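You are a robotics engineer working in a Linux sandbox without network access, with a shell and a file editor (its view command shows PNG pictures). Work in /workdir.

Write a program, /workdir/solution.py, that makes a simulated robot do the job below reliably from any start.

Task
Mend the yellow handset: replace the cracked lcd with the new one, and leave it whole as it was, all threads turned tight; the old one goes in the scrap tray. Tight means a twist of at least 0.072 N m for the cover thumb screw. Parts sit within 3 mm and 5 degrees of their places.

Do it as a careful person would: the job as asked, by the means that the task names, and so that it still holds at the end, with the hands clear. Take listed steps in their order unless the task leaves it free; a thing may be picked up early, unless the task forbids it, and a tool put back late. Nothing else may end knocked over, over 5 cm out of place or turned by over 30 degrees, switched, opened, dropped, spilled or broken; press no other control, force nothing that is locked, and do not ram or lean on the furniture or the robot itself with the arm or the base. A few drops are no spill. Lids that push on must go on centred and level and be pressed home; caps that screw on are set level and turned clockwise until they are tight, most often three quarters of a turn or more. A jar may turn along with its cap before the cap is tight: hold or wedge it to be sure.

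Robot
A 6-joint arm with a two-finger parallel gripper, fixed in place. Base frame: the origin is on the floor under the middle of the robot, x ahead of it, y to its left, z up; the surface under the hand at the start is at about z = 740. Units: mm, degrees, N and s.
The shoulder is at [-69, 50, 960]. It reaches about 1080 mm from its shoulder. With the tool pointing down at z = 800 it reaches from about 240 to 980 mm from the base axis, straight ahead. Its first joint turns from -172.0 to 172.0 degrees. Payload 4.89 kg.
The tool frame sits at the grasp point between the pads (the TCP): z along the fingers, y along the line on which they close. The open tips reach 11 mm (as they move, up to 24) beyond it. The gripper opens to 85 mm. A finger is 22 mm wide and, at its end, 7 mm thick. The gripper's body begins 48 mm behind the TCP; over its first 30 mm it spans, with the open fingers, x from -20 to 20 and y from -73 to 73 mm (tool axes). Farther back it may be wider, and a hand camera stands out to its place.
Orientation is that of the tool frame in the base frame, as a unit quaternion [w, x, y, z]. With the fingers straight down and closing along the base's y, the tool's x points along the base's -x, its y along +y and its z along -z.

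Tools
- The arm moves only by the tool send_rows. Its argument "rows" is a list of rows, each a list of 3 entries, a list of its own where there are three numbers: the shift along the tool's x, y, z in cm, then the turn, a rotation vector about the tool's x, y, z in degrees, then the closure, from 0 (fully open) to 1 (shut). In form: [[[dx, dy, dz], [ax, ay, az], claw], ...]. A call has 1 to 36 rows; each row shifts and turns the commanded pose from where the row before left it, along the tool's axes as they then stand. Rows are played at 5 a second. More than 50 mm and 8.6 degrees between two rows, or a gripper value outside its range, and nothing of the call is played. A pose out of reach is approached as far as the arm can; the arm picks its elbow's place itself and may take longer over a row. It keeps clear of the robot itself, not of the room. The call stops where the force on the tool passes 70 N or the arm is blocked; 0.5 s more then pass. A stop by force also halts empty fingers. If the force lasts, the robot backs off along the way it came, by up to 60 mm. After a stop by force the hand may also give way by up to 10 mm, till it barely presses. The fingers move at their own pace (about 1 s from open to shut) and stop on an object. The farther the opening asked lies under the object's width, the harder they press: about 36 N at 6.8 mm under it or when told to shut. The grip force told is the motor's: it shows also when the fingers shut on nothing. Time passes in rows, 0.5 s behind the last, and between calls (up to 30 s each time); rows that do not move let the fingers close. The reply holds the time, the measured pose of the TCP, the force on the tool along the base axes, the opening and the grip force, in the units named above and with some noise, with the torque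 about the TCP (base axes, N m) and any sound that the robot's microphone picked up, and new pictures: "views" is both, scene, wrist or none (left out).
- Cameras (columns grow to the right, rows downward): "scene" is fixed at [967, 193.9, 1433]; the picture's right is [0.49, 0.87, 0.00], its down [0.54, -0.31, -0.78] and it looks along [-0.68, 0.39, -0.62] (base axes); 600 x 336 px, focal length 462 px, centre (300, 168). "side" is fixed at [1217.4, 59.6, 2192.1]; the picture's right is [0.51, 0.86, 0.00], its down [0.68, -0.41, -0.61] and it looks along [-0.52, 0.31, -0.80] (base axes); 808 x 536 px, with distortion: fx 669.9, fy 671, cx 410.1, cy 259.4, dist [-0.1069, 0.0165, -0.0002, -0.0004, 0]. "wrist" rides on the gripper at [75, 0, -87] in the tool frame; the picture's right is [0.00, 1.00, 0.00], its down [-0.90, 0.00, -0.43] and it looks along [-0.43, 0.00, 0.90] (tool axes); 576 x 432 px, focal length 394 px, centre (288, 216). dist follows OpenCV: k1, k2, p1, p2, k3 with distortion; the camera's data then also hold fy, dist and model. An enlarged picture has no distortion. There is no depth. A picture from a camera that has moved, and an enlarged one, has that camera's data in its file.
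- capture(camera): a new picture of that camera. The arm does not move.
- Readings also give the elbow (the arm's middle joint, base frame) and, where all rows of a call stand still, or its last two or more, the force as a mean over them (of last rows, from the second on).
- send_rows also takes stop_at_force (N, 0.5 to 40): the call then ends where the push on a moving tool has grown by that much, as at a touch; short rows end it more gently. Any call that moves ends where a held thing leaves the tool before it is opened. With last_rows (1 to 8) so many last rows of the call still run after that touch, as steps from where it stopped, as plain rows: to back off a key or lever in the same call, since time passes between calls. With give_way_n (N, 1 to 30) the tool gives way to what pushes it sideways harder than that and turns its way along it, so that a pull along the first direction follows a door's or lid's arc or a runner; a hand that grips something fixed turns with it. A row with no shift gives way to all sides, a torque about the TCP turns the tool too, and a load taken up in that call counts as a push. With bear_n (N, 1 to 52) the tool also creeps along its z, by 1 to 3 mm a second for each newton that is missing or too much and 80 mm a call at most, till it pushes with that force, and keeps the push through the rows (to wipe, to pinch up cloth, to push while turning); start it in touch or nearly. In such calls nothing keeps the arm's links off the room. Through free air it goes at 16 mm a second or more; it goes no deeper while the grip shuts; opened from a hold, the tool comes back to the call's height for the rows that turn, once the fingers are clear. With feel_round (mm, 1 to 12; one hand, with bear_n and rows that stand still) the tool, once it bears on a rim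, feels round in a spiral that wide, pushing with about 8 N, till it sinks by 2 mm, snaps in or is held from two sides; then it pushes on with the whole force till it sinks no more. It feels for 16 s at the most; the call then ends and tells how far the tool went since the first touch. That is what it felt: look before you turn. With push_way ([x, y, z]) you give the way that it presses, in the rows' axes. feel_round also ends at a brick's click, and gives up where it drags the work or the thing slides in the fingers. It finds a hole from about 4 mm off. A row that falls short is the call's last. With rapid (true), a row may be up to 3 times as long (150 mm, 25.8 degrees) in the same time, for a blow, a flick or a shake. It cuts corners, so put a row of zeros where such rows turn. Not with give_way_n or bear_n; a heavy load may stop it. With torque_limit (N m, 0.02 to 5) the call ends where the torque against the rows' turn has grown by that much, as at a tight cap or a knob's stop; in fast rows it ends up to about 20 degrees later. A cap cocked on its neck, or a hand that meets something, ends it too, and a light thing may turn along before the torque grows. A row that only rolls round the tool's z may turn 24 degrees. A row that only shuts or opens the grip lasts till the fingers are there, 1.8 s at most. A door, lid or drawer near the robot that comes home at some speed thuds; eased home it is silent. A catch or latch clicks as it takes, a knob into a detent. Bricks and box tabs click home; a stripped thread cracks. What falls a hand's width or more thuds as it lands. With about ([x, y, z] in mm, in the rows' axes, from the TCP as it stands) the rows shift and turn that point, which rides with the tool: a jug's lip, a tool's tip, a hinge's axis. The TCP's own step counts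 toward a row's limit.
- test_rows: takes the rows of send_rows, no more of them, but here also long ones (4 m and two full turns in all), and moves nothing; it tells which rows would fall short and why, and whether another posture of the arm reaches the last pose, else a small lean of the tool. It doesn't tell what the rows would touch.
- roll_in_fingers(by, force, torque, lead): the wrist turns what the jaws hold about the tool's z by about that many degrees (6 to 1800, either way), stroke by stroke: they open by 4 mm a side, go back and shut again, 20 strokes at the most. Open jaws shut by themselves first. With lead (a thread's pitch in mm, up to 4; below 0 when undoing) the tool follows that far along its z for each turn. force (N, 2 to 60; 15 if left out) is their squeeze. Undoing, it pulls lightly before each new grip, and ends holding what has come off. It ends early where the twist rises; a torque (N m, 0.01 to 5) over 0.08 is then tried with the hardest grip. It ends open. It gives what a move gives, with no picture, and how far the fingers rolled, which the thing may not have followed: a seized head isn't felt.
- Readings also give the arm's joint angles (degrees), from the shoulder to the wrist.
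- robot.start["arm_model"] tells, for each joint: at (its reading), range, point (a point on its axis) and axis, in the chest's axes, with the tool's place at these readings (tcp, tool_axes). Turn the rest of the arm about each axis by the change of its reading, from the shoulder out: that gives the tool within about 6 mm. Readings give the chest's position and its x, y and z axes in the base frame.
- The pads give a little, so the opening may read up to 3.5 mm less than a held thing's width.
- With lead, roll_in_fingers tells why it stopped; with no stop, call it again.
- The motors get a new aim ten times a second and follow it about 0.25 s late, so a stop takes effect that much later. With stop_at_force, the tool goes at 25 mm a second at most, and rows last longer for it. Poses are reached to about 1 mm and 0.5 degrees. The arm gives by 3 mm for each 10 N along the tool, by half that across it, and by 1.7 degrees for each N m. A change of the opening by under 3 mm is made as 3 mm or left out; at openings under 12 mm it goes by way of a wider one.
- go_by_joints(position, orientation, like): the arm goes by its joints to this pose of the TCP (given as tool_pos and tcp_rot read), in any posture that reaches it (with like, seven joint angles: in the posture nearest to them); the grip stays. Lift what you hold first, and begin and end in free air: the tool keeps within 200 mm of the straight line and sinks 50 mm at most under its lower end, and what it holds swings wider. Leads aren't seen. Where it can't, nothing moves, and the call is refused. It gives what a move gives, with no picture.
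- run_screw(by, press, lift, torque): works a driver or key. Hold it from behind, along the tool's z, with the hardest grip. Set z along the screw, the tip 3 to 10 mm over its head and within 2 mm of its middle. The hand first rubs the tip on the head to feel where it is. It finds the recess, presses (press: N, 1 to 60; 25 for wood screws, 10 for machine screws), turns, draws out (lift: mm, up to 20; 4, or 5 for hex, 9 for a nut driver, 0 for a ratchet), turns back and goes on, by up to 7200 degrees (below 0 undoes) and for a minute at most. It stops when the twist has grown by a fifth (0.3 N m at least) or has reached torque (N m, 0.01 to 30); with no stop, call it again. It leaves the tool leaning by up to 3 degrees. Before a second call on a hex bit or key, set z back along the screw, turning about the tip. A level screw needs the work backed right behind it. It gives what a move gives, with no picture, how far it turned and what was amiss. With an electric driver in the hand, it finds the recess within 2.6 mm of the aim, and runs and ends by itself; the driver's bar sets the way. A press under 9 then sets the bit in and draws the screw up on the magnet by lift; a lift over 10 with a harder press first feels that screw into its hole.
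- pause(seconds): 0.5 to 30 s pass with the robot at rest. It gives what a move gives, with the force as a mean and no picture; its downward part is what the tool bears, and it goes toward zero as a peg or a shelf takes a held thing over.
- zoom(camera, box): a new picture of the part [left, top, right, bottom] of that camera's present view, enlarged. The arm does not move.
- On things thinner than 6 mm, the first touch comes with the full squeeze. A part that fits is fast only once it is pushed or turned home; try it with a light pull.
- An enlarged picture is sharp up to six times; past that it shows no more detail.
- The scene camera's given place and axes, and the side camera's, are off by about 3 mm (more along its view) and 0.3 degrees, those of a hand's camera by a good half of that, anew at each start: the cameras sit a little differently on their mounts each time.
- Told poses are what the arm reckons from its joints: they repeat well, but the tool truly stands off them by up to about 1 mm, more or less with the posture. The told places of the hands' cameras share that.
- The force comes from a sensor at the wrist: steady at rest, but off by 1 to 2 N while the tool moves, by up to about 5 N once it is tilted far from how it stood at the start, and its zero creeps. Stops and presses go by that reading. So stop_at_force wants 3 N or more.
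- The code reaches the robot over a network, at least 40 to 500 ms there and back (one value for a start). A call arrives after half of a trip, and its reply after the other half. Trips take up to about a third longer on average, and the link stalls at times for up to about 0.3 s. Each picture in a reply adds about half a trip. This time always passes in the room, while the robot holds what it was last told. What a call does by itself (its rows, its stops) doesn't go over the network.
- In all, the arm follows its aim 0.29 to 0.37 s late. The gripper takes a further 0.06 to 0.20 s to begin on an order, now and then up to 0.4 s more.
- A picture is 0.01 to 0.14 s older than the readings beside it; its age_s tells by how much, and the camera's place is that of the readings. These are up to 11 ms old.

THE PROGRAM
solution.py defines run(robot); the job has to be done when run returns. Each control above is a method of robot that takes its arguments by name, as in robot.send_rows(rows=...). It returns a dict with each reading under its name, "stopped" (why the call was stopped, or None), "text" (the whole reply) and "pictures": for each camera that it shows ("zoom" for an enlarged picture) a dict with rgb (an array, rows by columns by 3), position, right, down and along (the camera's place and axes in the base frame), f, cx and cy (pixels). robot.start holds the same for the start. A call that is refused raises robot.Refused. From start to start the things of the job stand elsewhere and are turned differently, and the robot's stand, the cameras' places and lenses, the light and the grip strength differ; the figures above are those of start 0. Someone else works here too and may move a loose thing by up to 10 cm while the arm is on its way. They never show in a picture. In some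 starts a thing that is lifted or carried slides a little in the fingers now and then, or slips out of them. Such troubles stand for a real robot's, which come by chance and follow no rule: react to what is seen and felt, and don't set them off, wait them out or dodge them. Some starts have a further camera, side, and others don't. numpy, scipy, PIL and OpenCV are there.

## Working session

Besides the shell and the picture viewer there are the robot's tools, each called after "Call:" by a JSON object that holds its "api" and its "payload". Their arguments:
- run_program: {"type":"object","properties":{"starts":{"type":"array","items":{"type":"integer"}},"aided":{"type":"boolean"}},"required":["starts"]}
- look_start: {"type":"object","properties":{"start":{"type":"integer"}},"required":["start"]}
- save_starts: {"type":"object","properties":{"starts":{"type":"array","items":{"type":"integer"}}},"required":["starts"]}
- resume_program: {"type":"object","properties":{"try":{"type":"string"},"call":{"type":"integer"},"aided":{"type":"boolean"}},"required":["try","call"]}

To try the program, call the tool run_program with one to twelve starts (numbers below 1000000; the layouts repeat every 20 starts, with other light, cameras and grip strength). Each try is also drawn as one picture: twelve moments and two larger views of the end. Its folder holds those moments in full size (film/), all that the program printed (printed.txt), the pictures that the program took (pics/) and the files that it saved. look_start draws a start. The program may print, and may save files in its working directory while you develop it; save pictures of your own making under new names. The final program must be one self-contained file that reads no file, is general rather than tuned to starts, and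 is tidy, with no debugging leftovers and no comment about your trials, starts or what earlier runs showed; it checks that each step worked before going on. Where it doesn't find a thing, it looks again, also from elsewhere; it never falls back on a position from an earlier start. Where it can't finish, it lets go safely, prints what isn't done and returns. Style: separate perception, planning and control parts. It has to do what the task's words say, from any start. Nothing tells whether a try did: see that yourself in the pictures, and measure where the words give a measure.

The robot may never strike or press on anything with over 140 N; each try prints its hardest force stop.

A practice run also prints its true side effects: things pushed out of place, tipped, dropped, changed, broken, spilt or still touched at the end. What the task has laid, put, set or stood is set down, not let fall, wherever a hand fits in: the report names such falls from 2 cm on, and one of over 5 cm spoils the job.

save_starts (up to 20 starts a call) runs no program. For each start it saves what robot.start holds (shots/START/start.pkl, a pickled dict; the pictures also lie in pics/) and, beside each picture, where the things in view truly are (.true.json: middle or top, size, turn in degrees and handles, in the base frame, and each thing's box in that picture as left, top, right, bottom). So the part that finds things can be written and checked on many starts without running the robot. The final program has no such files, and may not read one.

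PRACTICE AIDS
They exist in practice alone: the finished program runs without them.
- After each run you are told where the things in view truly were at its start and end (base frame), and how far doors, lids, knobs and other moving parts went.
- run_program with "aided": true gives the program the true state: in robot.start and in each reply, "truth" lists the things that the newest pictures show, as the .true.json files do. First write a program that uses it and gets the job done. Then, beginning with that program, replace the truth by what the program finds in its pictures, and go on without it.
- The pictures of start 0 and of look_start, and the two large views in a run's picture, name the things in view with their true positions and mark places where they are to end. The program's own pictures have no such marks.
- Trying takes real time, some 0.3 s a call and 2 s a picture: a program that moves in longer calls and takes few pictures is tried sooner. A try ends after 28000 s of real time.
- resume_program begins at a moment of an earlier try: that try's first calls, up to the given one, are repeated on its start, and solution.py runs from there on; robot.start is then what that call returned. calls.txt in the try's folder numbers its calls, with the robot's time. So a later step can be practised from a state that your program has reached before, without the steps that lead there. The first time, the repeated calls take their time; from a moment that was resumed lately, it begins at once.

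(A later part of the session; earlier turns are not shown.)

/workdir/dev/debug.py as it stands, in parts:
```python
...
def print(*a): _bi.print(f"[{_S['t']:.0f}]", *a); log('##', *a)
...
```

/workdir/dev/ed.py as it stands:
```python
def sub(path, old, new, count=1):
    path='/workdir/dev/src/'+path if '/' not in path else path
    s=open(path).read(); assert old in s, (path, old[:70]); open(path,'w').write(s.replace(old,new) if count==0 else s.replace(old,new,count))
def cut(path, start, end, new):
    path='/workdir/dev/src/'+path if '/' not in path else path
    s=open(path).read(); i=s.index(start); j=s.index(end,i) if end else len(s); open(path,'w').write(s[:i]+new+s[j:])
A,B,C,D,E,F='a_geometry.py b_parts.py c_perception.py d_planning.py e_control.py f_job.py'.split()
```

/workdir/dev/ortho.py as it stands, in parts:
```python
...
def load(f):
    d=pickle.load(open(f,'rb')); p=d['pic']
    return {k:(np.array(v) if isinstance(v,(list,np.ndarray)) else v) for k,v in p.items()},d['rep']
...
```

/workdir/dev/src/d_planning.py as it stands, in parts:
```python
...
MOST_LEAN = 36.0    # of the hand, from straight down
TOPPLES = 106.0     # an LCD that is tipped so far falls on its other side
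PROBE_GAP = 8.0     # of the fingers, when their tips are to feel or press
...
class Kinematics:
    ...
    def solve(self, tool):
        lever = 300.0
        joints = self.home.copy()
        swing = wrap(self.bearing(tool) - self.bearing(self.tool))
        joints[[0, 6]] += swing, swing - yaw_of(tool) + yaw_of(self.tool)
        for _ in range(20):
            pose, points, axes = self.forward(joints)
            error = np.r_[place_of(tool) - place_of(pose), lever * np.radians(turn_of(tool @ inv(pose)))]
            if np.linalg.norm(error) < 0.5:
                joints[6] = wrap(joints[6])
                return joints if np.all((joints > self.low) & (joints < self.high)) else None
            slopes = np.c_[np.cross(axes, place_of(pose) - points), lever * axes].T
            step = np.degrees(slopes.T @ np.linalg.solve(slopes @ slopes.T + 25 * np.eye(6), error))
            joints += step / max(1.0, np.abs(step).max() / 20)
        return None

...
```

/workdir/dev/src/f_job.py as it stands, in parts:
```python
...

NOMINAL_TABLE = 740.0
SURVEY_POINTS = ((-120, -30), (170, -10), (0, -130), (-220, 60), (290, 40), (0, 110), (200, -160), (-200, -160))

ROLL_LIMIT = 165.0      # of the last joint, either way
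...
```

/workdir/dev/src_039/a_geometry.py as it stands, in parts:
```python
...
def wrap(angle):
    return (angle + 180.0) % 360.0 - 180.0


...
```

```bash
cd /workdir; cat dev/src/e_control.py dev/src/f_job.py | tail -n +461
```

```text
    def move_to_table(self, thing):
        self.pick_anyhow(thing)
        self.lay_on_table()

    def turn_over(self, lcd):
        plan = self.bench.plan_turnover(lcd) if self.fumbles < 3 else None
        if plan is None:
            self.fumbles = 0
            return self.move_to_table(lcd)
        grip, place = plan
        self.pick(lcd, grip)
        self.set_down(place)


class Repair(Hands):
    """The steps of the job. Each one looks first, so that it can be begun again."""

    def __init__(self, robot):
        super().__init__(robot)
        self.stowed = set()     # the screws that are in the stand

    def steps(self):
        yield "finding the handset", self.find_handset
        yield "looking over the bench", self.look_over_bench
        for screw in SCREWS:
            yield "taking out a thumb screw", lambda: self.take_out_screw(screw)
        for thing in LAYERS:
            yield f"taking off the {thing.name}", lambda: self.lay_aside(thing)
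        yield "scrapping the old LCD", self.scrap_old_lcd
        for thing in (NEW_LCD, *reversed(LAYERS)):
            yield f"fitting the {thing.name}", lambda: self.put_in(thing)
        for screw in SCREWS:
            yield "putting in a thumb screw", lambda: self.put_in_screw(screw)

    # ---- before the work

    def handset_candidates(self):
        """Places where the cameras see something like the back cover; pictures of it are among them."""
        centre = (300, 450, NOMINAL_TABLE + COVER.seat[2])
        for camera in self.cameras.fixed + ["wrist"]:
            yield from search(self.cameras.view(camera), COVER, centre, 650, least=0.5)
        for bearing in range(0, 121, 30):
            point = apply(spin(z=bearing), (680, 0, centre[2]))
            self.arm.go(plan_look(self.kinematics, point, 300, bearing))
            yield from search(self.cameras.view(), COVER, point, 300, least=0.5)

    def find_handset(self):
        arm = self.arm
        arm.claw = 0.0
        arm.rise(max(0.0, NOMINAL_TABLE + 310 - arm.aim[2, 3]))
        for rough in self.handset_candidates():
            high = plan_look(self.kinematics, place_of(rough), 280, self.kinematics.bearing(rough))
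            if high is None:
                continue
            arm.go(high)
            view = self.cameras.view()
            found = best_fit(COVER, search(view, COVER, place_of(rough), 80), [view], LEVEL)
            if found is not None:
                self.cameras.tint = view.tint
                return self.measure_handset(found.pose)
        raise Setback("the handset is not to be seen")

    def measure_handset(self, cover):
        """See the cover from three sides and feel its height. This also shows how the camera
        truly sits on the wrist."""
        views, poses = [], []
        for roll in (90, 0, -90):
            self.arm.go(self.kinematics.with_roll(apply(cover, (0, 0, 110)), roll))
            views.append(self.cameras.view())
            found = best_fit(COVER, search(views[-1], COVER, place_of(cover), 20), views[-1:], LEVEL)
            if found is None:
                raise Setback("the back cover cannot be measured")
            poses.append(found.pose)
        top = self.feel_height(poses[0][2, 3] + COVER.size[2])
        if top is None:
            raise Setback("the back cover is not at the height where it was seen")
        cover, correction = calibrate(COVER, laid_flat(poses[0], top - COVER.size[2]), poses, views)
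        self.cameras.mount = self.cameras.mount @ correction
        self.bench = Bench(self.kinematics, laid_flat(cover, cover[2, 3] - COVER.seat[2]))

    def look_over_bench(self):
        """Find the loose things; a new LCD that lies in the way is put down on its own."""
        self.survey([TRAY, NEW_LCD], least=3)
        lcd = self.locate(NEW_LCD)
        pose, stand = self.bench.poses[lcd], self.bench.poses.get(STAND)
        if stand is None or self.bench.on_jig(lcd, pose) or np.linalg.norm(stand[:2, 3] - pose[:2, 3]) < 75:
            self.move_to_table(lcd)

    # ---- the layers of the handset

    def lay_aside(self, thing):
        self.move_to_table(self.locate(thing))
        self.press_home()

    def press_home(self):
        """If the handset was pulled out of the jig's clips, press it back by its posts."""
        arm = self.arm
        for post in POSTS * arm.popped:
            arm.claw = 1.0
            self.travel(level(apply(self.bench.handset, (post, 0, POST_TOP + HOVER + 10)), self.along_handset()) @ DOWN)
            if arm.lower_to(arm.aim[2, 3] - HOVER, force=3.5, creep=20):
                arm.press(25)
            arm.rise(HOVER)
        arm.popped = False

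    def scrap_old_lcd(self):
        self.locate(TRAY)
        lcd = self.locate(OLD_LCD)
        if self.bench.in_tray(self.bench.poses[lcd]):
            return
        self.pick_anyhow(lcd)
        if not self.set_down(self.bench.plan_scrap_place(lcd, self.held, yaw_of(self.arm.tool @ self.held))):
            raise Setback("the old LCD met something above the tray's floor")
        if not self.bench.in_tray(self.bench.poses[self.locate(OLD_LCD)]):
            raise Setback("the old LCD is not in the tray")

    def put_in(self, thing):
        if self.locate(thing) is not thing:
            self.turn_over(thing.reverse)
            raise Setback(f"the {thing.name} lay upside down")
        if self.bench.in_seat(thing, self.bench.poses[thing]):
            return
        grip = self.grip_on(thing, to_seat=True)
        if grip is None:
            self.move_to_table(thing)
            raise Setback(f"the {thing.name} had to be laid flat first")
        self.pick(thing, grip)
        self.insert(self.bench.seat(thing))
        self.let_go()
        if self.locate(thing) is not thing or not self.bench.in_seat(thing, self.bench.poses[thing]):
            raise Setback(f"the {thing.name} is not down in its seat")

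    def insert(self, place):
        """Feel the load into a place that it fits closely."""
        for turn in (0, 0.4, -0.4):
            if self.arm.feel_in(self.carry_over(place @ spin(z=turn))):
                return
            self.lift_clear()
        name = self.load.name
        self.lay_on_table()
        raise Setback(f"the {name} does not go into its place")

    # ---- the thumb screws

    def upright(self, point, roll):
        """A screw's pose with its tip at a point, such that the usual grip on it has the last
        joint at the given angle."""
        grip = usual_grip(SCREWS[0], 0).tool
        return self.kinematics.with_roll(point + place_of(grip), roll) @ inv(grip)

    def grip_screw(self, screw, point, roll):
        grip = usual_grip(screw, 0)
        tool = self.upright(point, roll) @ grip.tool
        self.arm.claw = 1 - grip.opening / FULL_GAP
        self.travel(raised(tool, HOVER))
        self.held = self.take_hold(screw, grip, tool)

    def release_screw(self, screw, roll):
        """Let go of a screw that stands in a hole, and turn the last joint to an angle."""
        self.arm.jaws(usual_grip(screw, 0).opening)
        self.arm.roll_to(roll)

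    def regrip_screw(self, screw):
        if not self.arm.grasp(screw.size[1], squeeze=screw.size[1]):
            raise Setback("the fingers did not get hold of the screw")
        self.held = shift(x=-self.held[0, 3]) @ self.held

    def on_post(self, screw):
        return self.load is not screw and self.bench.in_seat(screw, self.bench.poses[screw], height=2 * SCREW_TRAVEL)

    def feel_screw(self, screw, roll):
        """Touch the head of a screw on its post; how much higher it stands than when tight."""
        seat = self.bench.seat(screw)
        top = apply(seat, (0, 0, screw.size[2]))
        self.travel(self.kinematics.with_roll(top + (0, 0, 45), roll))
        height = self.feel_height(top[2])
        if height is None:
            raise Failure("a thumb screw is missing from its post")
        self.bench.poses[screw] = raised(seat, height - top[2])
        return height - top[2]

    def screwed_out(self, screw):
        """How much higher the screw in the fingers stands than when tight."""
        return (self.arm.aim @ self.held)[2, 3] - self.bench.seat(screw)[2, 3]

    def hole(self, screw):
        """Where the tip of a screw is when it stands in its hole of the stand."""
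        stand = self.bench.poses[STAND]
        along = STAND_HOLES[SCREWS.index(screw)] * np.sign(stand[:3, 0] @ self.bench.handset[:3, 0])
        return apply(stand, (along, 0, STAND.size[2] - SCREW_SHANK))

    def unscrew(self, screw):
        arm = self.arm
        self.feel_screw(screw, ROLL_LIMIT)
        self.grip_screw(screw, place_of(self.bench.poses[screw]), ROLL_LIMIT)
        for _ in range(12):
            threaded = self.screwed_out(screw) < SCREW_TRAVEL - 0.5
            arm.roll_to(-ROLL_LIMIT, lead=SCREW_PITCH * threaded)
            if not threaded:
                turned = arm.aim
                if not arm.feel((0, 0, 3.5), force=4.5):
                    self.load = screw
                    return self.lift_clear()
                arm.follow([turned])
            self.release_screw(screw, ROLL_LIMIT)
            self.regrip_screw(screw)
        raise Failure("a thumb screw does not come off its thread")

    def insert_screw(self, point, roll, holed):
        """Bring the screw's tip to a point in a hole. As it may have slid in the fingers, the tip
        first touches the top of the holed thing, beside the hole."""
        arm, frame = self.arm, self.bench.poses[holed]
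        top = frame[2, 3] + holed.size[2]
        tool = self.carry_over(at_height(self.upright(point + 9 * frame[:3, 1], roll), top))
        if not arm.lower_to(tool[2, 3] - 5, force=3.5, creep=14):
            raise Setback(f"the screw did not meet the {holed.name}")
        slide = (arm.tool @ self.held)[2, 3] - top
        if slide > 1.0:
            self.held = shift(z=slide) @ self.held
        self.insert(self.upright(point, roll))

    def stow_screw(self, screw):
        """Put the screw in the fingers into its hole of the stand."""
        self.carry_over(self.upright(self.hole(screw), -140))
        self.confirm(STAND)
        self.insert_screw(self.hole(screw), -140, STAND)
        self.let_go()
        self.stowed.add(screw)

    def take_out_screw(self, screw):
        self.locate(STAND)
        if self.on_post(screw):
            self.unscrew(screw)
        if self.load is screw:
            self.stow_screw(screw)
        else:
            self.retrieve(screw)

    def fetch_screw(self, screw):
        """Take a screw from the stand. Two grips at right angles centre it in the fingers."""
        if screw not in self.stowed:
            self.retrieve(screw)
        self.locate(STAND)
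        self.stowed.remove(screw)
        self.grip_screw(screw, self.hole(screw), -50)
        self.release_screw(screw, -140)
        self.regrip_screw(screw)
        self.load = screw
        self.lift_clear()

    def put_in_screw(self, screw):
        seat = self.bench.seat(screw)
        if self.on_post(screw):
            self.feel_screw(screw, -ROLL_LIMIT)
            self.grip_screw(screw, place_of(self.bench.poses[screw]), -ROLL_LIMIT)
        else:
            if self.load is not screw:
                self.fetch_screw(screw)
            self.insert_screw(apply(seat, (0, 0, SCREW_TRAVEL)), -ROLL_LIMIT, COVER)
            self.load, self.bench.poses[screw] = None, raised(seat, SCREW_TRAVEL)
        self.run_down(screw)
        self.tighten(screw)
        self.let_go()
        if self.feel_screw(screw, self.arm.joints[6]) > 1.3:
            self.unscrew(screw)
            raise Setback("the screw got tight before it was down")

    def centre_on_post(self, screw):
        """Bring the open fingers to the usual grip on the screw that they have just let go of."""
        grip = usual_grip(screw, 0).tool
        point = place_of(raised(self.bench.seat(screw), self.screwed_out(screw)) @ grip)
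        self.arm.go(shift(*point - place_of(self.arm.aim)) @ self.arm.aim, within=CLOSELY)
        self.held = inv(grip)

    def run_down(self, screw):
        """Turn the screw in till it begins to bear."""
        for stroke in range(12):
            if self.arm.roll_to(ROLL_LIMIT, lead=SCREW_PITCH * (self.screwed_out(screw) > 0), torque_limit=0.07):
                return
            self.release_screw(screw, -ROLL_LIMIT)
            if stroke == 0:
                self.centre_on_post(screw)
            self.regrip_screw(screw)
        raise Setback("the screw turns without getting tight")

    def tighten(self, screw):
        """Turn on in small steps till the twist stays, also with the wrist at rest."""
        arm = self.arm
        self.release_screw(screw, -100)
        self.centre_on_post(screw)
        idle = arm.resting_twist()
        self.regrip_screw(screw)
        twists = [0.0, 0.0]
        for _ in range(25):
            arm.roll_to(arm.joints[6] + 8)
            twists.append(arm.twist - idle)
            if min(twists[-1], np.median(twists[-3:])) >= 1.4 * TIGHT:
                return
        if np.mean(twists[-8:]) < TIGHT:
            raise Setback("the screw does not get tight")

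    # ---- a thumb screw that has fallen

    def sight_screws(self, screw, radius, yaw):
        """Go over the bench piece by piece, outward from where a screw was last known to be,
        and yield the places where its head seems to be."""
        bench = self.bench
        last = level(apply(bench.poses[screw], (0, 0, SCREW_HEAD)), yaw_of(bench.handset))
        ticks = np.arange(-radius, radius + 1, 50)
        pieces = [bench.resting_places(screw, point, 26)
                  for point in apply(last, sorted(lattice(ticks, ticks, [0]), key=np.linalg.norm))
                  if bench.within_workplace(shift(*point))]
        while pieces:
            view = self.look_at(pieces[0].mean(0), 190, yaw)
            shown = [i for i, places in enumerate(pieces) if view is not None and view.shows(places, 7)]
            sightings = []
            for i in shown:
                sightings.append(seek_screw(self.cameras.enlarged(view, pieces[i], 12), pieces[i]))
                if sightings[-1].score > 0.66:
                    break
            pieces = [places for i, places in enumerate(pieces) if i and i not in shown[:len(sightings)]]
            sightings.sort(key=lambda sighting: -sighting.score)
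            yield from (sighting.centre for sighting in sightings if sighting.score > 0.53)

    def measure_screw(self, screw, head):
        """Look closely at a place; the pose of the screw whose head is there, or None."""
        views = []
        for turn, side in ((0, -40), (0, 40), (90, 0)):
            view = self.look_at(head, 90, self.along_handset() + turn, side)
            if view is not None:
                views.append(self.cameras.enlarged(view, head[None], 20))
        score, pose = fit_screw(views, head) if len(views) > 1 else (0.0, None)
        return self.bench.settled(screw, pose) if score > 0.61 else None

    def find_screw(self, screw):
        for radius, turn in ((100, 0), (200, 90), (400, 0), (400, -90)):
            for head in self.sight_screws(screw, radius, self.along_handset() + turn):
                pose = self.measure_screw(screw, head)
                if pose is not None:
                    self.bench.poses[screw] = pose
                    return pose
        raise Failure("a thumb screw has fallen and is not to be found")

    def pick_fallen(self, screw, grip, within):
        tool = self.bench.poses[screw] @ grip.tool
        self.arm.claw = 1 - grip.opening / FULL_GAP
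        self.travel(tool @ shift(z=-HOVER))
        self.held = self.take_hold(screw, grip, tool, grip.width, within)
        self.load = screw
        self.lift_clear()

    def retrieve(self, screw):
        """Find a screw that has fallen, and turn it up step by step till it stands in its hole."""
        bench = self.bench
        for _ in range(10):
            self.locate(STAND)
            pose, hole = self.find_screw(screw), self.hole(screw)
            if slant_of(pose) < 15 and np.linalg.norm(place_of(pose) - hole) < 3:
                bench.poses[screw] = shift(*hole)
                self.stowed.add(screw)
                return
            plan = bench.plan_turn(screw, hole)
            if plan is None:
                grip = bench.plan_plain_grip(screw)
                if grip is None:
                    raise Failure("there is no room for the fingers at a fallen thumb screw")
                self.pick_fallen(screw, grip, within=grip.width - 7)
                self.lay_on_table()
                continue
            bench.poses[screw], grip, place = plan
            self.pick_fallen(screw, grip, within=2.5)
            if slant_of(place) > 1:
                self.set_down(place)
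            else:
                self.insert(place)
                self.let_go()
        raise Failure("a fallen thumb screw cannot be stood up again")

    # ---- when a step goes wrong

    def make_safe(self):
        """Get the hand clear of the work, and set down what it holds, unless that is a screw
        in line with the fingers."""
        if self.load and self.arm.holding:
            self.lift_clear()
            if self.load not in SCREWS or slant_of(self.held) < 178 or abs(self.held[0, 3]) > 2:
                self.lay_on_table()
            return
        if self.load:
            self.bench.poses[self.load] = laid_flat(self.arm.tool @ self.held, self.bench.table)
            self.load = None
        with suppress(Setback):
            self.let_go()

    def persist(self, name, step):
        for attempt in range(14):
            try:
                if attempt:
                    self.make_safe()
                return step()
            except Setback as trouble:
                print(f"While {name}: {trouble}.")
        raise Failure("it went wrong again and again")

    def withdraw(self):
        """Leave the work with empty fingers, whatever state it is in."""
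        with suppress(Failure, Setback):
            self.make_safe()
        with suppress(Setback):
            if self.load:
                self.arm.lower_to(self.bench.table, force=4, creep=60)
                self.let_go()
        with suppress(Setback):
            self.arm.rise(80)


def run(robot):
    repair = Repair(robot)
    for name, step in repair.steps():
        try:
            repair.persist(name, step)
        except (Failure, robot.Refused) as trouble:
            print(f"Not done, from {name} on: {trouble}.")
            break
    else:
        print("The handset is mended.")
    repair.withdraw()
```

```bash
cd /workdir; cat dev/pt.py; cat dev/resume.sh dev/build.sh; cat dev/x_flat.py; cat dev/debug.py; ls /tmp/*.py
```

```text
# offline helpers
import sys,pickle,time,glob,json
exec(''.join(open(f).read() for f in sorted(glob.glob('/workdir/dev/src/[a-d]_*.py'))))
np.set_printoptions(precision=2,suppress=True,linewidth=200)
RUNS='/workdir/runs/'
MOUNT=np.eye(4); MOUNT[:3,3]=75,0,-87
_a=np.radians(25.4); MOUNT[:3,:3]=np.array([[0,1,0],[-np.cos(_a),0,-np.sin(_a)],[-np.sin(_a),0,np.cos(_a)]]).T
def mkview(f,gap=85,tint=None,corr=np.eye(4)):
    d=pickle.load(open(RUNS+f+'.pkl','rb')); p=d['pic']; c=camera_pose(p)
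    v=View(p,c@corr,table_tint(p['rgb']) if tint is None else tint); v.tool=c@inv(MOUNT); v.hide_fingers(v.tool,gap); v.rep=d['rep']; v.raw=p['rgb']; return v
def tint_of(f): return table_tint(pickle.load(open(RUNS+f+'.pkl','rb'))['pic']['rgb'])
PAL={0:(0,0,0),TABLE:(120,160,190),GREY:(230,230,230),DARK:(60,60,60),YELLOW:(0,230,255),ORANGE:(0,130,255),RED:(0,0,220),GREEN:(0,200,0),CYAN:(220,200,0),BLUE:(255,0,0),OTHER:(255,0,255)}
def classes(v):
    o=np.zeros(v.rgb.shape,'u1')
    for k,c in PAL.items(): o[v.colours==k]=c
    return o
def draw(v,items,s=1,mask=True):
    im=v.raw[:,:,::-1].copy(); im=(255*(im/255.)**0.7).astype('u1')
    if mask: im[v.clear==0]=im[v.clear==0]//2+np.array([60,0,60],'u1')
    im=cv2.resize(im,None,fx=s,fy=s,interpolation=cv2.INTER_CUBIC)
    for th,T in items:
        pts,tg,ac,n=match_edges(v,th.edges,T,0.8)
        for p in v.project(apply(T,th.edges.points)): cv2.circle(im,tuple(np.round((p+.5)*s-.5).astype(int)),0 if s==1 else 1,(0,0,255),-1)
        pp=v.project(apply(T,pts)); ok=np.abs(((pp-tg)*ac).sum(1))<0.5
        for p in pp[ok]: cv2.circle(im,tuple(np.round((p+.5)*s-.5).astype(int)),0 if s==1 else 1,(0,255,0),-1)
    return im
def mont(ims,cols,out='/workdir/pics/m1.png'):
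    h=max(i.shape[0] for i in ims); w=max(i.shape[1] for i in ims)
    ims=[np.pad(i,((0,h-i.shape[0]),(0,w-i.shape[1]),(0,0))) for i in ims]
    while len(ims)%cols: ims.append(ims[0]*0)
    cv2.imwrite(out,np.vstack([np.hstack(ims[i:i+cols]) for i in range(0,len(ims),cols)]))
def show(T): 
    r=turn_of(spin(z=-yaw_of(T))@T); return f"{place_of(T)} yaw {yaw_of(T):.2f} tilt {r[0]:.1f},{r[1]:.1f}"
def sf(f): return f"{show(f.pose)} sup {f.support:.2f} seen {f.seen:.2f}"
def resid(th,pairs,verbose=True):
    # mean signed miss per straight/round edge group: positive = found edge lies outside the model's
    E=th.edges; keys=[]
    for p,n in zip(E.points,E.normals):
        keys.append((round(float(n[0])),round(float(n[1])),round(float(p@n),1),float(p[2])) if max(abs(n))>0.9999 else ('circ',int(np.sign(n[0]))*(abs(n[0])>.7),int(np.sign(n[1]))*(abs(n[1])>.7),round(p[0]/20)))
    out={}
    for v,T in pairs:
        pts,tg,ac,_=match_edges(v,E,T,0.8); m=-((v.project(apply(T,pts))-tg)*ac).sum(1); d={}
        for p,mm in zip(pts,m):
            k=keys[int(np.argmin(np.abs(E.points-p).sum(1)))]; d.setdefault(k,[]).append(mm)
        for k in dict.fromkeys(keys): out.setdefault(k,[]).append(np.median(d[k]) if len(d.get(k,[]))>=3 else np.nan)
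    for k,v in out.items():
        if not np.all(np.isnan(v)): print('  ',k,np.array(v))
def lv(run,n,corr=None):
    d=pickle.load(open(f'{RUNS}{run}/v{n:03d}.pkl','rb')); p=d['pic']; told=camera_pose(p)
    v=View(p,d['pose'] if corr is None else told@corr,d['tint']); v.raw=p['rgb']; v.d=d; v.tool=d['tool']; v.told=told
    v.clear=np.unpackbits(d['clear'])[:v.clear.size].reshape(v.clear.shape); v.truth={t['name']:t for t in d['truth'] or []}; return v
def collected(run):
    out={}
    for l in open(f'{RUNS}{run}/log.txt'):
        if 'COLLECTED' in l:
            w=l.split('COLLECTED ')[1].strip(); out.setdefault(w[:-5],[]).append(int(w[-3:]))
    return out
THINGS={t.name:t for t in (COVER,CHASSIS,BOARD,NEW_LCD,OLD_LCD,STAND,TRAY,SHORT_REST,LONG_REST)}
ALL=(COVER, CHASSIS, BOARD, NEW_LCD, OLD_LCD, STAND, TRAY, SHORT_REST, LONG_REST, *SCREWS, NEW_LCD.reverse, OLD_LCD.reverse)
def bench_at(run,call):
    d=pickle.load(open(f'{RUNS}{run}/state_c{call}.pkl','rb')); b=d['bench']
    kin=Kinematics.__new__(Kinematics); vars(kin).update(d['kin']); B=Bench(kin,b['handset']); B.bare=b['bare']; B.poses={ALL[k[1]]:p for k,p in b['poses'].items()}; return B
#!/bin/sh
# resume.sh RUN CALL [extra files]: build a debug solution that goes on from a saved state
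cd /workdir; r=$1; c=$2; shift 2
python -c "
import base64,zlib
print('import base64 as _b, zlib as _z\n_RESUME = _z.decompress(_b.b64decode(%r))'%base64.b64encode(zlib.compress(open('runs/$r/state_c$c.pkl','rb').read())))" > /tmp/resume_state.py
sh dev/build.sh dev/debug.py /tmp/resume_state.py "$@"
#!/bin/sh
# build.sh [extra files]: solution.py = src + extras
cd /workdir && cat dev/src/[a-z]_*.py "$@" > solution.py && python -m py_compile solution.py && wc -l solution.py

# injected drops of the flat parts
_rng = np.random.default_rng(); _done = {}; _co = Hands.carry_over; _N = globals().get('_N', 2)
def _co2(self, place):
    key = _S['step']; arm = self.arm
    if self.load not in SCREWS and key > 1 and _done.get(key, 0) < (_N(self.load) if callable(_N) else _N):
        _done[key] = _done.get(key, 0) + 1; way = [arm.aim]
        for stop in self.bench.plan_route(self.load, self.held, arm.aim @ self.held, place):
            target = self.clear_above(stop @ inv(self.held)); start = way[-1]
            floor = self.bench.ceiling(start, target, 50 if self.load.size[0] < 70 else 80, self.load) + HEADROOM
            for t in [raised(p, max(0.0, floor - self.lowest_point(p))) for p in (start, target)] + [target]: way += arm.way_to(t, STEADY, way[-1])
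        k = int(_rng.integers(1, len(way) - 1)); claw = arm.claw; rows = []
        for i, p in enumerate(way[1:k + 3]):
            arm.claw = claw if i < k - 1 else max(0.0, 1 - (arm.holding + 5) / 85); rows.append(arm.row_to(p))
        log('=== INJECT', self.load.name, k, len(way), place_of(inv(self.bench.handset) @ way[k] @ self.held).round())
        if len(rows) > 36: arm.robot.send_rows(rows=rows[:-30]); rows = rows[-30:]
        arm.note(arm.robot.send_rows(rows=rows)); arm.aim = arm.tool; arm.holding = None
        raise Dropped('injected')
    return _co(self, place)
Hands.carry_over = _co2
_steps2 = Repair.steps
Repair.steps = lambda self: (s for s in _steps2(self) if s[0] != 'putting in a thumb screw')
def print(*a):
    log('##', *a)
    if not a[0].startswith('While'): _bi.print(f"[{_S['t']:.0f}]", *a)


# ---------------------------------------------------------------- development hooks
import pickle as _pk, builtins as _bi, traceback as _tb
np.set_printoptions(precision=2, suppress=True, linewidth=200)
_LOG = open('log.txt', 'w'); _S = {'n': 0, 't': 0, 'truth': {}, 'calls': 0, 'step': 0}
_ALL = (COVER, CHASSIS, BOARD, NEW_LCD, OLD_LCD, STAND, TRAY, SHORT_REST, LONG_REST, *SCREWS, NEW_LCD.reverse, OLD_LCD.reverse)
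def log(*a): _bi.print(f"[{_S['t']:6.1f} c{_S['calls']}]", *a, file=_LOG, flush=True)
def print(*a): _bi.print(f"[{_S['t']:.0f}]", *a); log('##', *a)
def _show(T):
    r = turn_of(spin(z=-yaw_of(T)) @ (T if T[2, 2] > 0 else T @ DOWN)); return f"{place_of(T)} y{yaw_of(T):.2f} t{r[0]:.1f},{r[1]:.1f}"
class _Robot:
    def __init__(s, r): s.r = r; s.start = r.start; s.Refused = r.Refused
    def __getattr__(s, k):
        f = getattr(s.r, k)
        def g(**kw):
            if k == 'send_rows' and _S.get('light'): kw = dict(kw)
            rep = f(**kw); _S['calls'] += 1; _S['t'] = rep.get('t', _S['t']); _S['rep'] = rep
            if rep.get('truth') and k != 'zoom': _S['screws'] = [t for t in rep['truth'] if 'thumb screw' in t['name']]
            if 'tool_pos' in rep:
                ex = [l for l in rep['text'].split('\n') if not l.startswith(('t:', 'tool_pos', 'tcp_rot', 'wrist_force', 'torque:', 'finger_', 'elbow', 'chest', 'joint', 'mean force'))]
                _S['line'] = f"    {k}{len(kw.get('rows', []))} { {a: b for a, b in kw.items() if a not in ('rows', 'push_way') and b} or ''} j6={rep['joint angles'][6]} F={rep['wrist_force']} Tz={rep['torque'][2]} gap={rep['finger_gap']} ff={rep['finger_force']} " + ' '.join(ex)
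                if k != 'send_rows': log(_S.pop('line'))
            return rep
        return g
_follow = Arm.follow
def _f(self, poses, **o):
    r = None
    for i in range(0, len(poses), 36):
        try: r = _follow(self, poses[i:i + 36], **o)
        finally:
            last = poses[i:i + 36][-1]
            if 'views' not in o or self.reply['stopped']: log(f"p={place_of(self.tool).round(1)} e={(place_of(self.tool) - place_of(last)).round(1)} {wrap(yaw_of(self.tool) - yaw_of(last)):.1f}", _S.pop('line', ''))
        if r: break
    return r
Arm.follow = _f
_view = Cameras.view; _enl = Cameras.enlarged
Cameras.enlarged = lambda self, *a: _v(self, 'zoom', a)
def _v(self, camera='wrist', a=None):
    v = _enl(self, *a) if a else _view(self, camera); _S['n'] += 1; rep = _S['rep']; pic = rep['pictures'][camera]; n = f"v{_S['n']:03d}"
    job = _S['job']; b = job.bench
    _pk.dump(dict(pic=pic, truth=rep.get('truth'), pose=v.pose, tint=v.tint, clear=np.packbits(v.clear), gap=self.arm.gap, tool=v.tool, mount=self.mount, point=a and a[1].mean(0), places=a and a[1], screws=b and [b.poses[s] for s in SCREWS], known=dict(_S['truth']), true_screws=_S.get('screws'),
                  handset=b and b.handset, poses=b and {t.name: p for t, p in b.poses.items()}, load=job.load and (job.load.name, job.held)), open(n + '.pkl', 'wb'))
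    for t in rep.get('truth') or []: _S['truth'][t['name']] = t
    v.name = n; log('  view', n, camera); return v
Cameras.view = _v
_NAMES = {'back cover': 'handset back cover', 'chassis': 'handset chassis', 'new LCD': 'new lcd', 'screw stand': 'screw stand', 'scrap tray': 'scrap tray', 'main board': 'main board', 'old LCD': 'cracked lcd'}
def _truth(thing):
    for k, t in _S['truth'].items():
        if _NAMES.get(thing.name, '?') in k: return f"truth {t.get('centre')} y{t.get('yaw')} t{t.get('tilt')}"
    return ''
_fit = fit
def fit(thing, guess, views, slack, *a, **k):
    f = _fit(thing, guess, views, slack, *a, **k)
    log(f"      fit {thing.name} {[getattr(v,'name','') for v in views]} {_show(f.pose)} sup {f.support:.2f} seen {f.seen:.2f}"); return f
def _scr(p): return f"{apply(p, (0, 0, 8))} slant {slant_of(p):.0f} heading {yaw_of(p):.0f}"
def _trs(): return str([(t['centre'], t['tilt']) for t in _S.get('screws', [])])
_seek = seek_screw; _fits = fit_screw
def seek_screw(view, centres):
    f = _seek(view, centres); log(f"      seek {view.name} {f.score:.2f} {f.centre} {f.axis}" + (" NEAR" if any(np.linalg.norm((centres - t['centre'])[:, :2], axis=1).min() < 1 for t in _S.get('screws', [])) else "")); return f
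def fit_screw(views, rough):
    f = _fits(views, rough); log(f"      FITSCREW {[v.name for v in views]} {f[0]:.2f} {_scr(f[1])} truth {_trs()}"); return f
_turn = Bench.plan_turn
def _pt(self, screw, hole):
    r = _turn(self, screw, hole)
    log('  PLAN', r and f"pick lean {tilt_of(r[0] @ r[1].tool):.0f} place lean {tilt_of(r[2] @ r[1].tool):.0f} {_scr(r[2])}"); return r
Bench.plan_turn = _pt
def _wrap(cls, name):
    f = getattr(cls, name)
    def g(self, *a, **k):
        d = lambda x: x.name if isinstance(x, Thing) else _show(x) if isinstance(x, np.ndarray) and x.shape == (4, 4) else f"Grip({_show(x.tool)} w{x.width} o{x.opening})" if isinstance(x, Grip) else str([t.name for t in x]) if isinstance(x, list) and x and isinstance(x[0], Thing) else str(x)[:60]
        log('>', name, *map(d, a)); r = f(self, *a, **k)
        if name == 'check_load': log('< held', _show(self.held @ DOWN))
        if name == 'measure_handset': log('< handset', _show(self.bench.handset), 'mount', place_of(self.cameras.mount))
        if name == 'locate': log('< locate', r.name, _show(self.bench.poses[r]), _truth(a[0]))
        elif name == 'plan_shove': log('< plan_shove', r and (_show(r[0]), r[1], r[2]))
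        elif name == 'plan_turnover': log('< plan_turnover', r and (_show(r[0].tool), tilt_of(r[1] @ r[0].tool), _show(r[1] @ r[0].tool)))
        elif r is not None: log('<', name, d(r), _truth(a[0]) if a and isinstance(a[0], Thing) else '')
        return r
    setattr(cls, name, g)
for _n in ('survey locate confirm pick check_load set_down let_go measure_handset lay_aside scrap_old_lcd put_in take_out_screw put_in_screw insert tighten make_safe '
           'feel_height feel_screw unscrew fetch_screw run_down lift_clear withdraw find_screw measure_screw retrieve pick_fallen stow_screw restore_loose_parts check_screw turn_over shove insert_screw').split():
    if hasattr(Repair, _n): _wrap(Repair, _n)
for _n in 'plan_grip plan_shove plan_turnover plan_spot plan_scrap_place'.split(): _wrap(Bench, _n)
for _n in 'feel_in'.split(): _wrap(Arm, _n)
def _plain(x):
    if isinstance(x, Thing): return ('THING', _ALL.index(x))
    if type(x) is dict: return {_plain(k): _plain(v) for k, v in x.items()}
    if type(x) in (list, set): return type(x)(_plain(v) for v in x)
    return x
def _back(x):
    if type(x) is tuple and x and isinstance(x[0], str) and x[0] == 'THING': return _ALL[x[1]]
    if type(x) is dict: return {_back(k): _back(v) for k, v in x.items()}
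    if type(x) in (list, set): return type(x)(_back(v) for v in x)
    return x
def _own(o): return _plain({k: v for k, v in vars(o).items() if k != 'reply' and not isinstance(v, (_Robot, Arm, Kinematics, Cameras, Bench, View))})
def _save(job):
    _pk.dump(dict(S={k: _S[k] for k in ('calls', 'step', 't', 'n')}, job=_own(job), arm=_own(job.arm), kin=_own(job.kinematics), cam=_own(job.cameras), bench=job.bench and {k: v for k, v in _own(job.bench).items() if k != 'cells'}), open(f"state_c{_S['calls']}.pkl", 'wb'))
    log(f"=== STATE c{_S['calls']} step {_S['step']}")
_RESUME = None
_init = Repair.__init__
def _i(self, robot):
    _S['job'] = self
    if _RESUME: robot.start['pictures'] = {'wrist': dict(position=[0, 0, 0], right=[1, 0, 0], down=[0, 1, 0], along=[0, 0, 1])}
    _init(self, robot)
    if _RESUME:
        st = _pk.loads(_RESUME); _S.update(st['S']); _S['skip'] = _S['step']
        vars(self).update(_back(st['job'])); vars(self.arm).update(_back(st['arm'])); vars(self.kinematics).update(st['kin']); vars(self.cameras).update(st['cam'])
        self.bench = Bench(self.kinematics, st['bench']['handset']); vars(self.bench).update(_back(st['bench'])); _S['resafe'] = st.get('safe')
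Repair.__init__ = _i
_steps = Repair.steps
def _st(self):
    for i, (name, step) in enumerate(_steps(self)):
        if i < _S.get('skip', 0): continue
        _S['step'] = i
        if _S.pop('resafe', None): self.make_safe()
        _save(self); yield name, step
Repair.steps = _st
_safe = Repair.make_safe
def _ms(self):
    _save(self); st = _pk.load(open(f"state_c{_S['calls']}.pkl", 'rb')); st['safe'] = True; _pk.dump(st, open(f"state_c{_S['calls']}.pkl", 'wb')); return _safe(self)
Repair.make_safe = _ms
_run = run
def run(robot):
    try: _run(_Robot(robot))
    except Exception: log(_tb.format_exc()); raise
/tmp/a.py
/tmp/e1.py
/tmp/e2.py
/tmp/e3.py
/tmp/e4.py
/tmp/exp.py
/tmp/flip.py
/tmp/lf.py
/tmp/one.py
/tmp/p.py
/tmp/pa.py
/tmp/pb.py
/tmp/resume_state.py
/tmp/sh.py
/tmp/tg.py
/tmp/v.py
/tmp/x1.py
/tmp/x2.py
/tmp/x3.py
```

```bash
cd /workdir; python - <<'E'
import pickle,numpy as np
np.set_printoptions(precision=2,suppress=True)
s=pickle.load(open('shots/0/start.pkl','rb'))
for k,v in s['arm_model'].items(): print(k,np.array(v) if not isinstance(v,str) else v)
print(s['tool_pos'])
E
cat dev/src/b_parts.py
```

```text
at [ 68.7   14.66   0.    90.05 104.77  89.97  68.69]
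range [[-170.  170.]
 [ -95.  112.]
 [   0.    0.]
 [   2.  164.]
 [ -66.  273.]
 [-170.  170.]
 [-175.  175.]]
point [[ 60.    0.    0. ]
 [-68.6  50.1   0. ]
 [-68.6  50.1   0. ]
 [ 92.6 102.8 411.2]
 [230.3 456.  311.6]
 [112.  502.2 311.6]
 [148.3 595.4 211.6]]
axis [[ 0.    0.    1.  ]
 [-0.93  0.36  0.  ]
 [ 0.    0.    0.  ]
 [-0.93  0.36  0.  ]
 [ 0.93 -0.36  0.  ]
 [-0.36 -0.93 -0.  ]
 [-0.    0.   -1.  ]]
slides [False False False False False False False]
tcp [148.3 595.6  69.6]
tool_axes [[-1.  0.  0.]
 [ 0.  1.  0.]
 [-0.  0. -1.]]
[148.6, 595.5, 1029.6]
# ======================================================================================
# The things on the bench: sizes, colours and markings
# ======================================================================================

# Colour classes, as bits.
TABLE, GREY, DARK, YELLOW, ORANGE, RED, GREEN, CYAN, BLUE, OTHER = (1 << i for i in range(10))
ANY = (1 << 10) - 1

# Mixes of red, green and blue that make one side of an edge brighter than the other.
LIGHTER, DARKER = (0.33, 0.34, 0.33), (-0.33, -0.34, -0.33)
YELLOWER, GREENER, REDDER, BLUER = (0.4, 0.4, -0.8), (-1, 1, 0), (1, -1, 0), (-1, 0, 1)
GREYER, PALER, GLASSIER = (-2, 0, 2), (-0.4, 0.27, 0.7), (-1.5, -0.3, 1.2)

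# One row per sample: where it lies, the way out across it, the mix that is brighter inside,
# and the height of the wall below it (0 for a marking).
Edges = namedtuple("Edges", "points normals mixes walls")


def edge(points, normals, z, mix, wall):
    count = len(points)
    return Edges(np.c_[points, np.full(count, z)], np.c_[normals, np.zeros(count)],
                 np.tile(np.array(mix, float), (count, 1)), np.full(count, float(wall)))


def circle(x, radius, z, mix, wall=0):
    angles = np.linspace(0, 2 * np.pi, int(4 * radius) + 8, endpoint=False)
    normals = np.c_[np.cos(angles), np.sin(angles)]
    return edge([x, 0] + radius * normals, normals, z, mix, wall)


def rectangle(x0, x1, y0, y1, z, mix, wall=0, corner=1.0, sides="nesw"):
    """The straight sides of a rectangle (n is +y, e is +x), short of its corners."""
    points, normals = [], []
    for side in sides:
        low, high = (x0, x1) if side in "ns" else (y0, y1)
        for t in np.linspace(low + corner, high - corner, int((high - low - 2 * corner) / 2) + 2):
            points.append({"n": (t, y1), "s": (t, y0), "e": (x1, t), "w": (x0, t)}[side])
            normals.append({"n": (0, 1), "s": (0, -1), "e": (1, 0), "w": (-1, 0)}[side])
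    return edge(np.array(points), np.array(normals), z, mix, wall)


def joined(*edges):
    return Edges(*(np.concatenate(column) for column in zip(*edges)))


def both_sides(x0, x1, y0, y1):
    return [(x0, x1, y0, y1), (x0, x1, -y1, -y0)]


def surround(length, width, gap=4, band=6):
    x, y = length / 2 + gap, width / 2 + gap
    return both_sides(-x, x, y, y + band) + [(x, x + band, -y, y), (-x - band, -x, -y, y)]


@dataclass(frozen=True, eq=False)
class Thing:
    name: str
    size: tuple              # length, width, height
    face: float              # height at which its colours are seen
    patches: list            # (colour classes, rectangles x0 x1 y0 y1) to find it by
    edges: Edges             # to measure it by
    boxes: list = None       # x0 x1 y0 y1 z0 z1, where it is no plain block
    seat: tuple = None       # its place in the handset's frame
    bite: float = 0.7        # height of the fingertips over its underside in the usual grip
    reverse: "Thing" = None  # what it is like when it lies upside down

    @cached_property
    def corners(self):
        length, width, height = self.size
        return lattice([-length / 2, length / 2], [-width / 2, width / 2], [0, height])

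    @cached_property
    def outline(self):
        """Points all over its underside."""
        return lattice(*(np.linspace(-size / 2, size / 2, 9) for size in self.size[:2]), [0])

    @cached_property
    def solids(self):
        return self.boxes or [tuple(np.c_[self.corners.min(0), self.corners.max(0)].ravel())]

    @cached_property
    def hull(self):
        """The corners of all its solids."""
        return np.concatenate([lattice(box[:2], box[2:4], box[4:]) for box in self.solids])

    def contains(self, points):
        return np.any([np.all((points > box[::2]) & (points < box[1::2]), axis=-1) for box in self.solids], axis=0)


COVER = Thing(
    "back cover", (132, 56, 10), 10,
    [(YELLOW, both_sides(28, 58, 10, 24)), (YELLOW, both_sides(-58, -28, 13, 24)),
     (YELLOW, both_sides(-26, 26, 22, 27)), (DARK | GREY, [(-22, 22, -16, 16)]),
     (ANY & ~YELLOW, surround(132, 56, gap=14))],
    joined(rectangle(-26.4, 25.35, -20.15, 20.15, 10.5, DARKER, corner=5.5),
           rectangle(-66, 66, -28, 28, 10, YELLOWER, wall=10, corner=11),
           circle(38.8, 5.75, 10.6, BLUER),
           rectangle(-45.05, -32.9, -11.2, 11.2, 10.6, DARKER, sides="ew")),
    boxes=[(-66, 66, -28, 28, 0, 7), (-64, 64, -26, 26, 0, 10)], seat=(0, 0, 33), bite=2.0)

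CHASSIS = Thing(
    "chassis", (132, 56, 20), 18,
    [(BLUE | CYAN, both_sides(-48, -34, 11, 15)), (GREY | TABLE, [(-25, 15, -14, 14)]),
     (DARK, both_sides(-56, 56, 20, 26)), (DARK, both_sides(28, 60, 10, 20))],
    joined(rectangle(-66, 66, -28, 28, 12, DARKER, wall=12, corner=11),
           rectangle(-27.8, 25.2, -17, 17, 19.5, LIGHTER, wall=5, corner=2, sides="nsw"),
           rectangle(-49.2, -33.2, -16, 16, 19.8, BLUER, wall=5, corner=2),
           rectangle(31.7, 45.7, -7, 7, 19.2, LIGHTER, wall=5, corner=2)),
    boxes=[(-66, 66, -28, 28, 0, 12), (-50, 46, -17, 17, 0, 20)], seat=(0, 0, 21), bite=3.0)

BOARD = Thing(
    "main board", (122, 46, 4), 3,
    [(GREEN, [(-58, -24, -20, 20)]), (GREEN, [(18, 58, -20, 6)]),
     (ANY & ~GREEN, [(-19, 13, -20, 20)]), (GREY | TABLE, [(26, 44, 10, 18)])],
    joined(rectangle(-61, -22, -23, 23, 2, GREENER, wall=2, sides="nsw"),
           rectangle(16, 61, -23, 23, 2, GREENER, wall=2, sides="nse"),
           rectangle(-22.3, 16.3, -23, 23, 4.2, REDDER, wall=2, sides="ew"),
           rectangle(24.1, 46.2, 9, 20.1, 4.1, LIGHTER, wall=2)),
    boxes=[(-61, 61, -23, 23, 0, 2.5), (-22, 16, -23, 23, 0, 4.2), (24, 46, 9, 20, 0, 4.2)],
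    seat=(0, 0, 26), bite=-1.0)

LCD_TAB = rectangle(12, 23.5, -8.05, 8.05, 5.2, REDDER, sides="nsw")

LCD_GLASS = Thing(
    "upturned LCD", (47, 40, 5), 5,
    [(DARK | GREY, [(-22, 22, -18, 18)]), (DARK, [(-22, 22, -18, 18)]),
     (ANY & ~(DARK | YELLOW), surround(47, 40))],
    rectangle(-23.5, 23.5, -20, 20, 5, GLASSIER, wall=5))

NEW_LCD = Thing(
    "new LCD", (47, 40, 5), 5,
    [(GREEN, [(-8.7, -0.7, -4, 4)]), (ORANGE, [(14, 21, -5, 5)]),
     (GREY | TABLE, both_sides(-20, 20, 11, 17))],
    joined(circle(-4.4, 7.25, 5.2, GREENER), LCD_TAB,
           rectangle(12, 23.5, -8, 8, 5.2, REDDER, sides="e"),
           rectangle(-23.5, 23.5, -20, 20, 5, PALER, wall=5)),
    seat=(22.5, 0, 21), reverse=replace(LCD_GLASS))

OLD_LCD = Thing(
    "old LCD", (47, 40, 5), 5,
    [(ORANGE, [(14, 21, -5, 5)]), (GREY | TABLE, both_sides(-20, 20, 11, 17)),
     (GREY | TABLE, both_sides(13, 21, 11, 17)), (ANY & ~GREEN, [(-8.7, -0.7, -4, 4)]),
     (GREY | TABLE | DARK, [(-21, -12, -17, 17)])],
    joined(LCD_TAB, rectangle(-23.5, 23.5, -20, 20, 5, PALER, wall=5)),
    seat=(22.5, 0, 21), reverse=replace(LCD_GLASS))

STAND_HOLES = (-17.0, 17.0)

STAND = Thing(
    "screw stand", (60, 30, 12), 12,
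    [(GREY, [(-27, 0, -12, 12)]), (GREY, [(0, 27, -12, 12)]),
     (ANY & ~GREY, both_sides(-30, 30, 19, 25)),
     (ANY & ~GREY, [(34, 40, -15, 15), (-40, -34, -15, 15)])],
    rectangle(-30, 30, -15, 15, 12.3, GREYER, wall=0.5, corner=2))

TRAY_FLOOR = 4.0

TRAY = Thing(
    "scrap tray", (110, 100, 24), 18,
    [(RED, both_sides(-48, 48, 30, 44)), (RED, [(34, 50, -40, 40), (-50, -34, -40, 40)]),
     *((ANY & ~RED, [band]) for band in surround(110, 100, gap=10))],
    rectangle(-55, 55, -50, 50, 24, REDDER, wall=10, corner=10),
    boxes=[(-55, 55, -50, 50, 0, TRAY_FLOOR), (-55, 55, 45, 50, 0, 24), (-55, 55, -50, -45, 0, 24),
           (50, 55, -50, 50, 0, 24), (-55, -50, -50, 50, 0, 24)])


def parts_rest(name, length, width, rail, ends_seen):
    x, y = length / 2, width / 2
    return Thing(
        name, (length, width, 12), 5,
        [(CYAN | BLUE, [(3 - x, x - 3, 3 - y, y - 3)]),
         *((ANY & ~(CYAN | BLUE), [band]) for band in surround(length, width)[:2 + ends_seen])],
        rectangle(-x, x, -y, y, 3, BLUER, wall=1, corner=2),
        boxes=[(-x, x, -y, y, 0, 3), (4 - x, x - 4, rail - 3, rail + 3, 0, 12),
               (4 - x, x - 4, -rail - 3, 3 - rail, 0, 12)])


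SHORT_REST = parts_rest("short parts rest", 80, 58, rail=17, ends_seen=2)
LONG_REST = parts_rest("long parts rest", 290, 64, rail=20, ends_seen=1)

# The handset's frame lies on the table under its middle, with x toward its camera end.
JIG_BOXES = [(-88, 88, -42, 42, 0, 6), (-72, 72, -28, 28, 0, 21),
             (-54, -38, -35, 35, 0, 24), (38, 54, -35, 35, 0, 24), (-73, 73, -16, 16, 0, 21)]
LEAFLET_FOOT = 185.0    # the leaflet's stand begins at this y or farther back,
LEAFLET_SLOPE = 0.73    # and leans away from the handset by so much for each mm of height
POSTS = (-56.0, 53.0)
POST_TOP = 41.0

SCREW_SHANK = 7.0
SCREW_HEAD = 11.5       # from its tip to the middle of its head
SCREW_PITCH = 0.7
SCREW_TRAVEL = 4.0      # from where its thread takes to where it is tight
LEANING = 48.0          # the slant of a screw that rests on its tip and on the rim of its head

# A screw's frame has its origin in the tip of its shank.
SCREWS = tuple(Thing("thumb screw", (15, 15, 16), 16, [], None,
                     boxes=[(-7.5, 7.5, -7.5, 7.5, SCREW_SHANK, 16), (-1, 1, -1, 1, 0, SCREW_SHANK)],
                     seat=(post, 0, 36), bite=SCREW_SHANK + 1.5) for post in POSTS)

LCDS = (OLD_LCD, NEW_LCD)
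LAYERS = (COVER, CHASSIS, BOARD)                    # over the LCD, from the top down
FITTINGS = (TRAY, SHORT_REST, LONG_REST, STAND)     # these always stand flat on the table


# ======================================================================================
# The hand's shape, in the tool's frame
# ======================================================================================

FULL_GAP = 85.0


def tip_reach(gap):
    """How far the fingertips reach past the TCP; the fingers swing on links as they close."""
    return np.sqrt(57.5 ** 2 - (37 - (FULL_GAP - gap) / 2) ** 2) - 32.9


def finger_sections(gap):
    """Cross sections of one finger from its tip upward: z, half width, inner y, outer y."""
    tip, inner = tip_reach(gap), gap / 2
    return np.array([(tip, 11, inner, inner + 7), (tip - 20, 11, inner, inner + 13),
                     (tip - 37, 11, inner, inner + 15), (tip - 45, 17, inner, inner + 28),
                     (-48, 20, inner - 6, 73)])
```

```bash
cd /workdir; cat /tmp/flip.py; cat /tmp/one.py; cat /tmp/p.py; python - <<'E'
exec(open('/workdir/dev/ed.py').read())
sub(D,"""                joints[6] = wrap(joints[6])
                return joints if np.all((joints > self.low) & (joints < self.high)) else None
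""","""                joints[6] = wrap(joints[6])
                in_range = np.all((joints > self.low) & (joints < self.high))
                return joints if in_range and points[4:6, 2].min() > LOWEST_WRIST else None
""")
sub(D,"""TOPPLES = 106.0 ""","""LOWEST_WRIST = NOMINAL_TABLE + 130      # keeps the links behind the hand over all on the bench
TOPPLES = 106.0 """)
sub(F,"NOMINAL_TABLE = 740.0\n","")
sub(B,"# The handset's frame lies on","NOMINAL_TABLE = 740.0\n\n# The handset's frame lies on")
E
python /tmp/flip.py
```

```text
exec(open('/workdir/dev/t12.py').read().split("from multiprocessing")[0])
cv2.setNumThreads(1)
def fl(job):
    r,ns=job; vs=[lv(r,n) for n in ns]; s,T=fit_screw(vs,vs[0].d['point'])
    c=apply(T,(0,0,SCREW_HEAD)); a=T[:3,2]
    tc,tt=min(truths(vs[0]),key=lambda e:np.linalg.norm(e[0]-apply(T,(0,0,8))))
    if np.linalg.norm(tc-vs[0].d['point'])>12: return f"{r} {ns[0]} neg {s:.2f}"
    sh=np.array([edge_scores(v,shank_edges,c[None],np.array([a,-a]),0.3,1)[:,0] for v in vs])
    return f"{r} {ns[0]} slant {slant_of(T):.0f}/{tt} err {apply(T,(0,0,8))-tc} {s:.2f} shank {sh[:,0]} vs {sh[:,1]}"
from multiprocessing import Pool
with Pool(2) as p: print('\n'.join(x for x in p.map(fl,trips,1) if x))
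_steps1 = Repair.steps
Repair.steps = lambda self: itertools.islice(_steps1(self), 1)
_SEED=7; _COUNT=6; _SHARE=(0.0,1.0)
```

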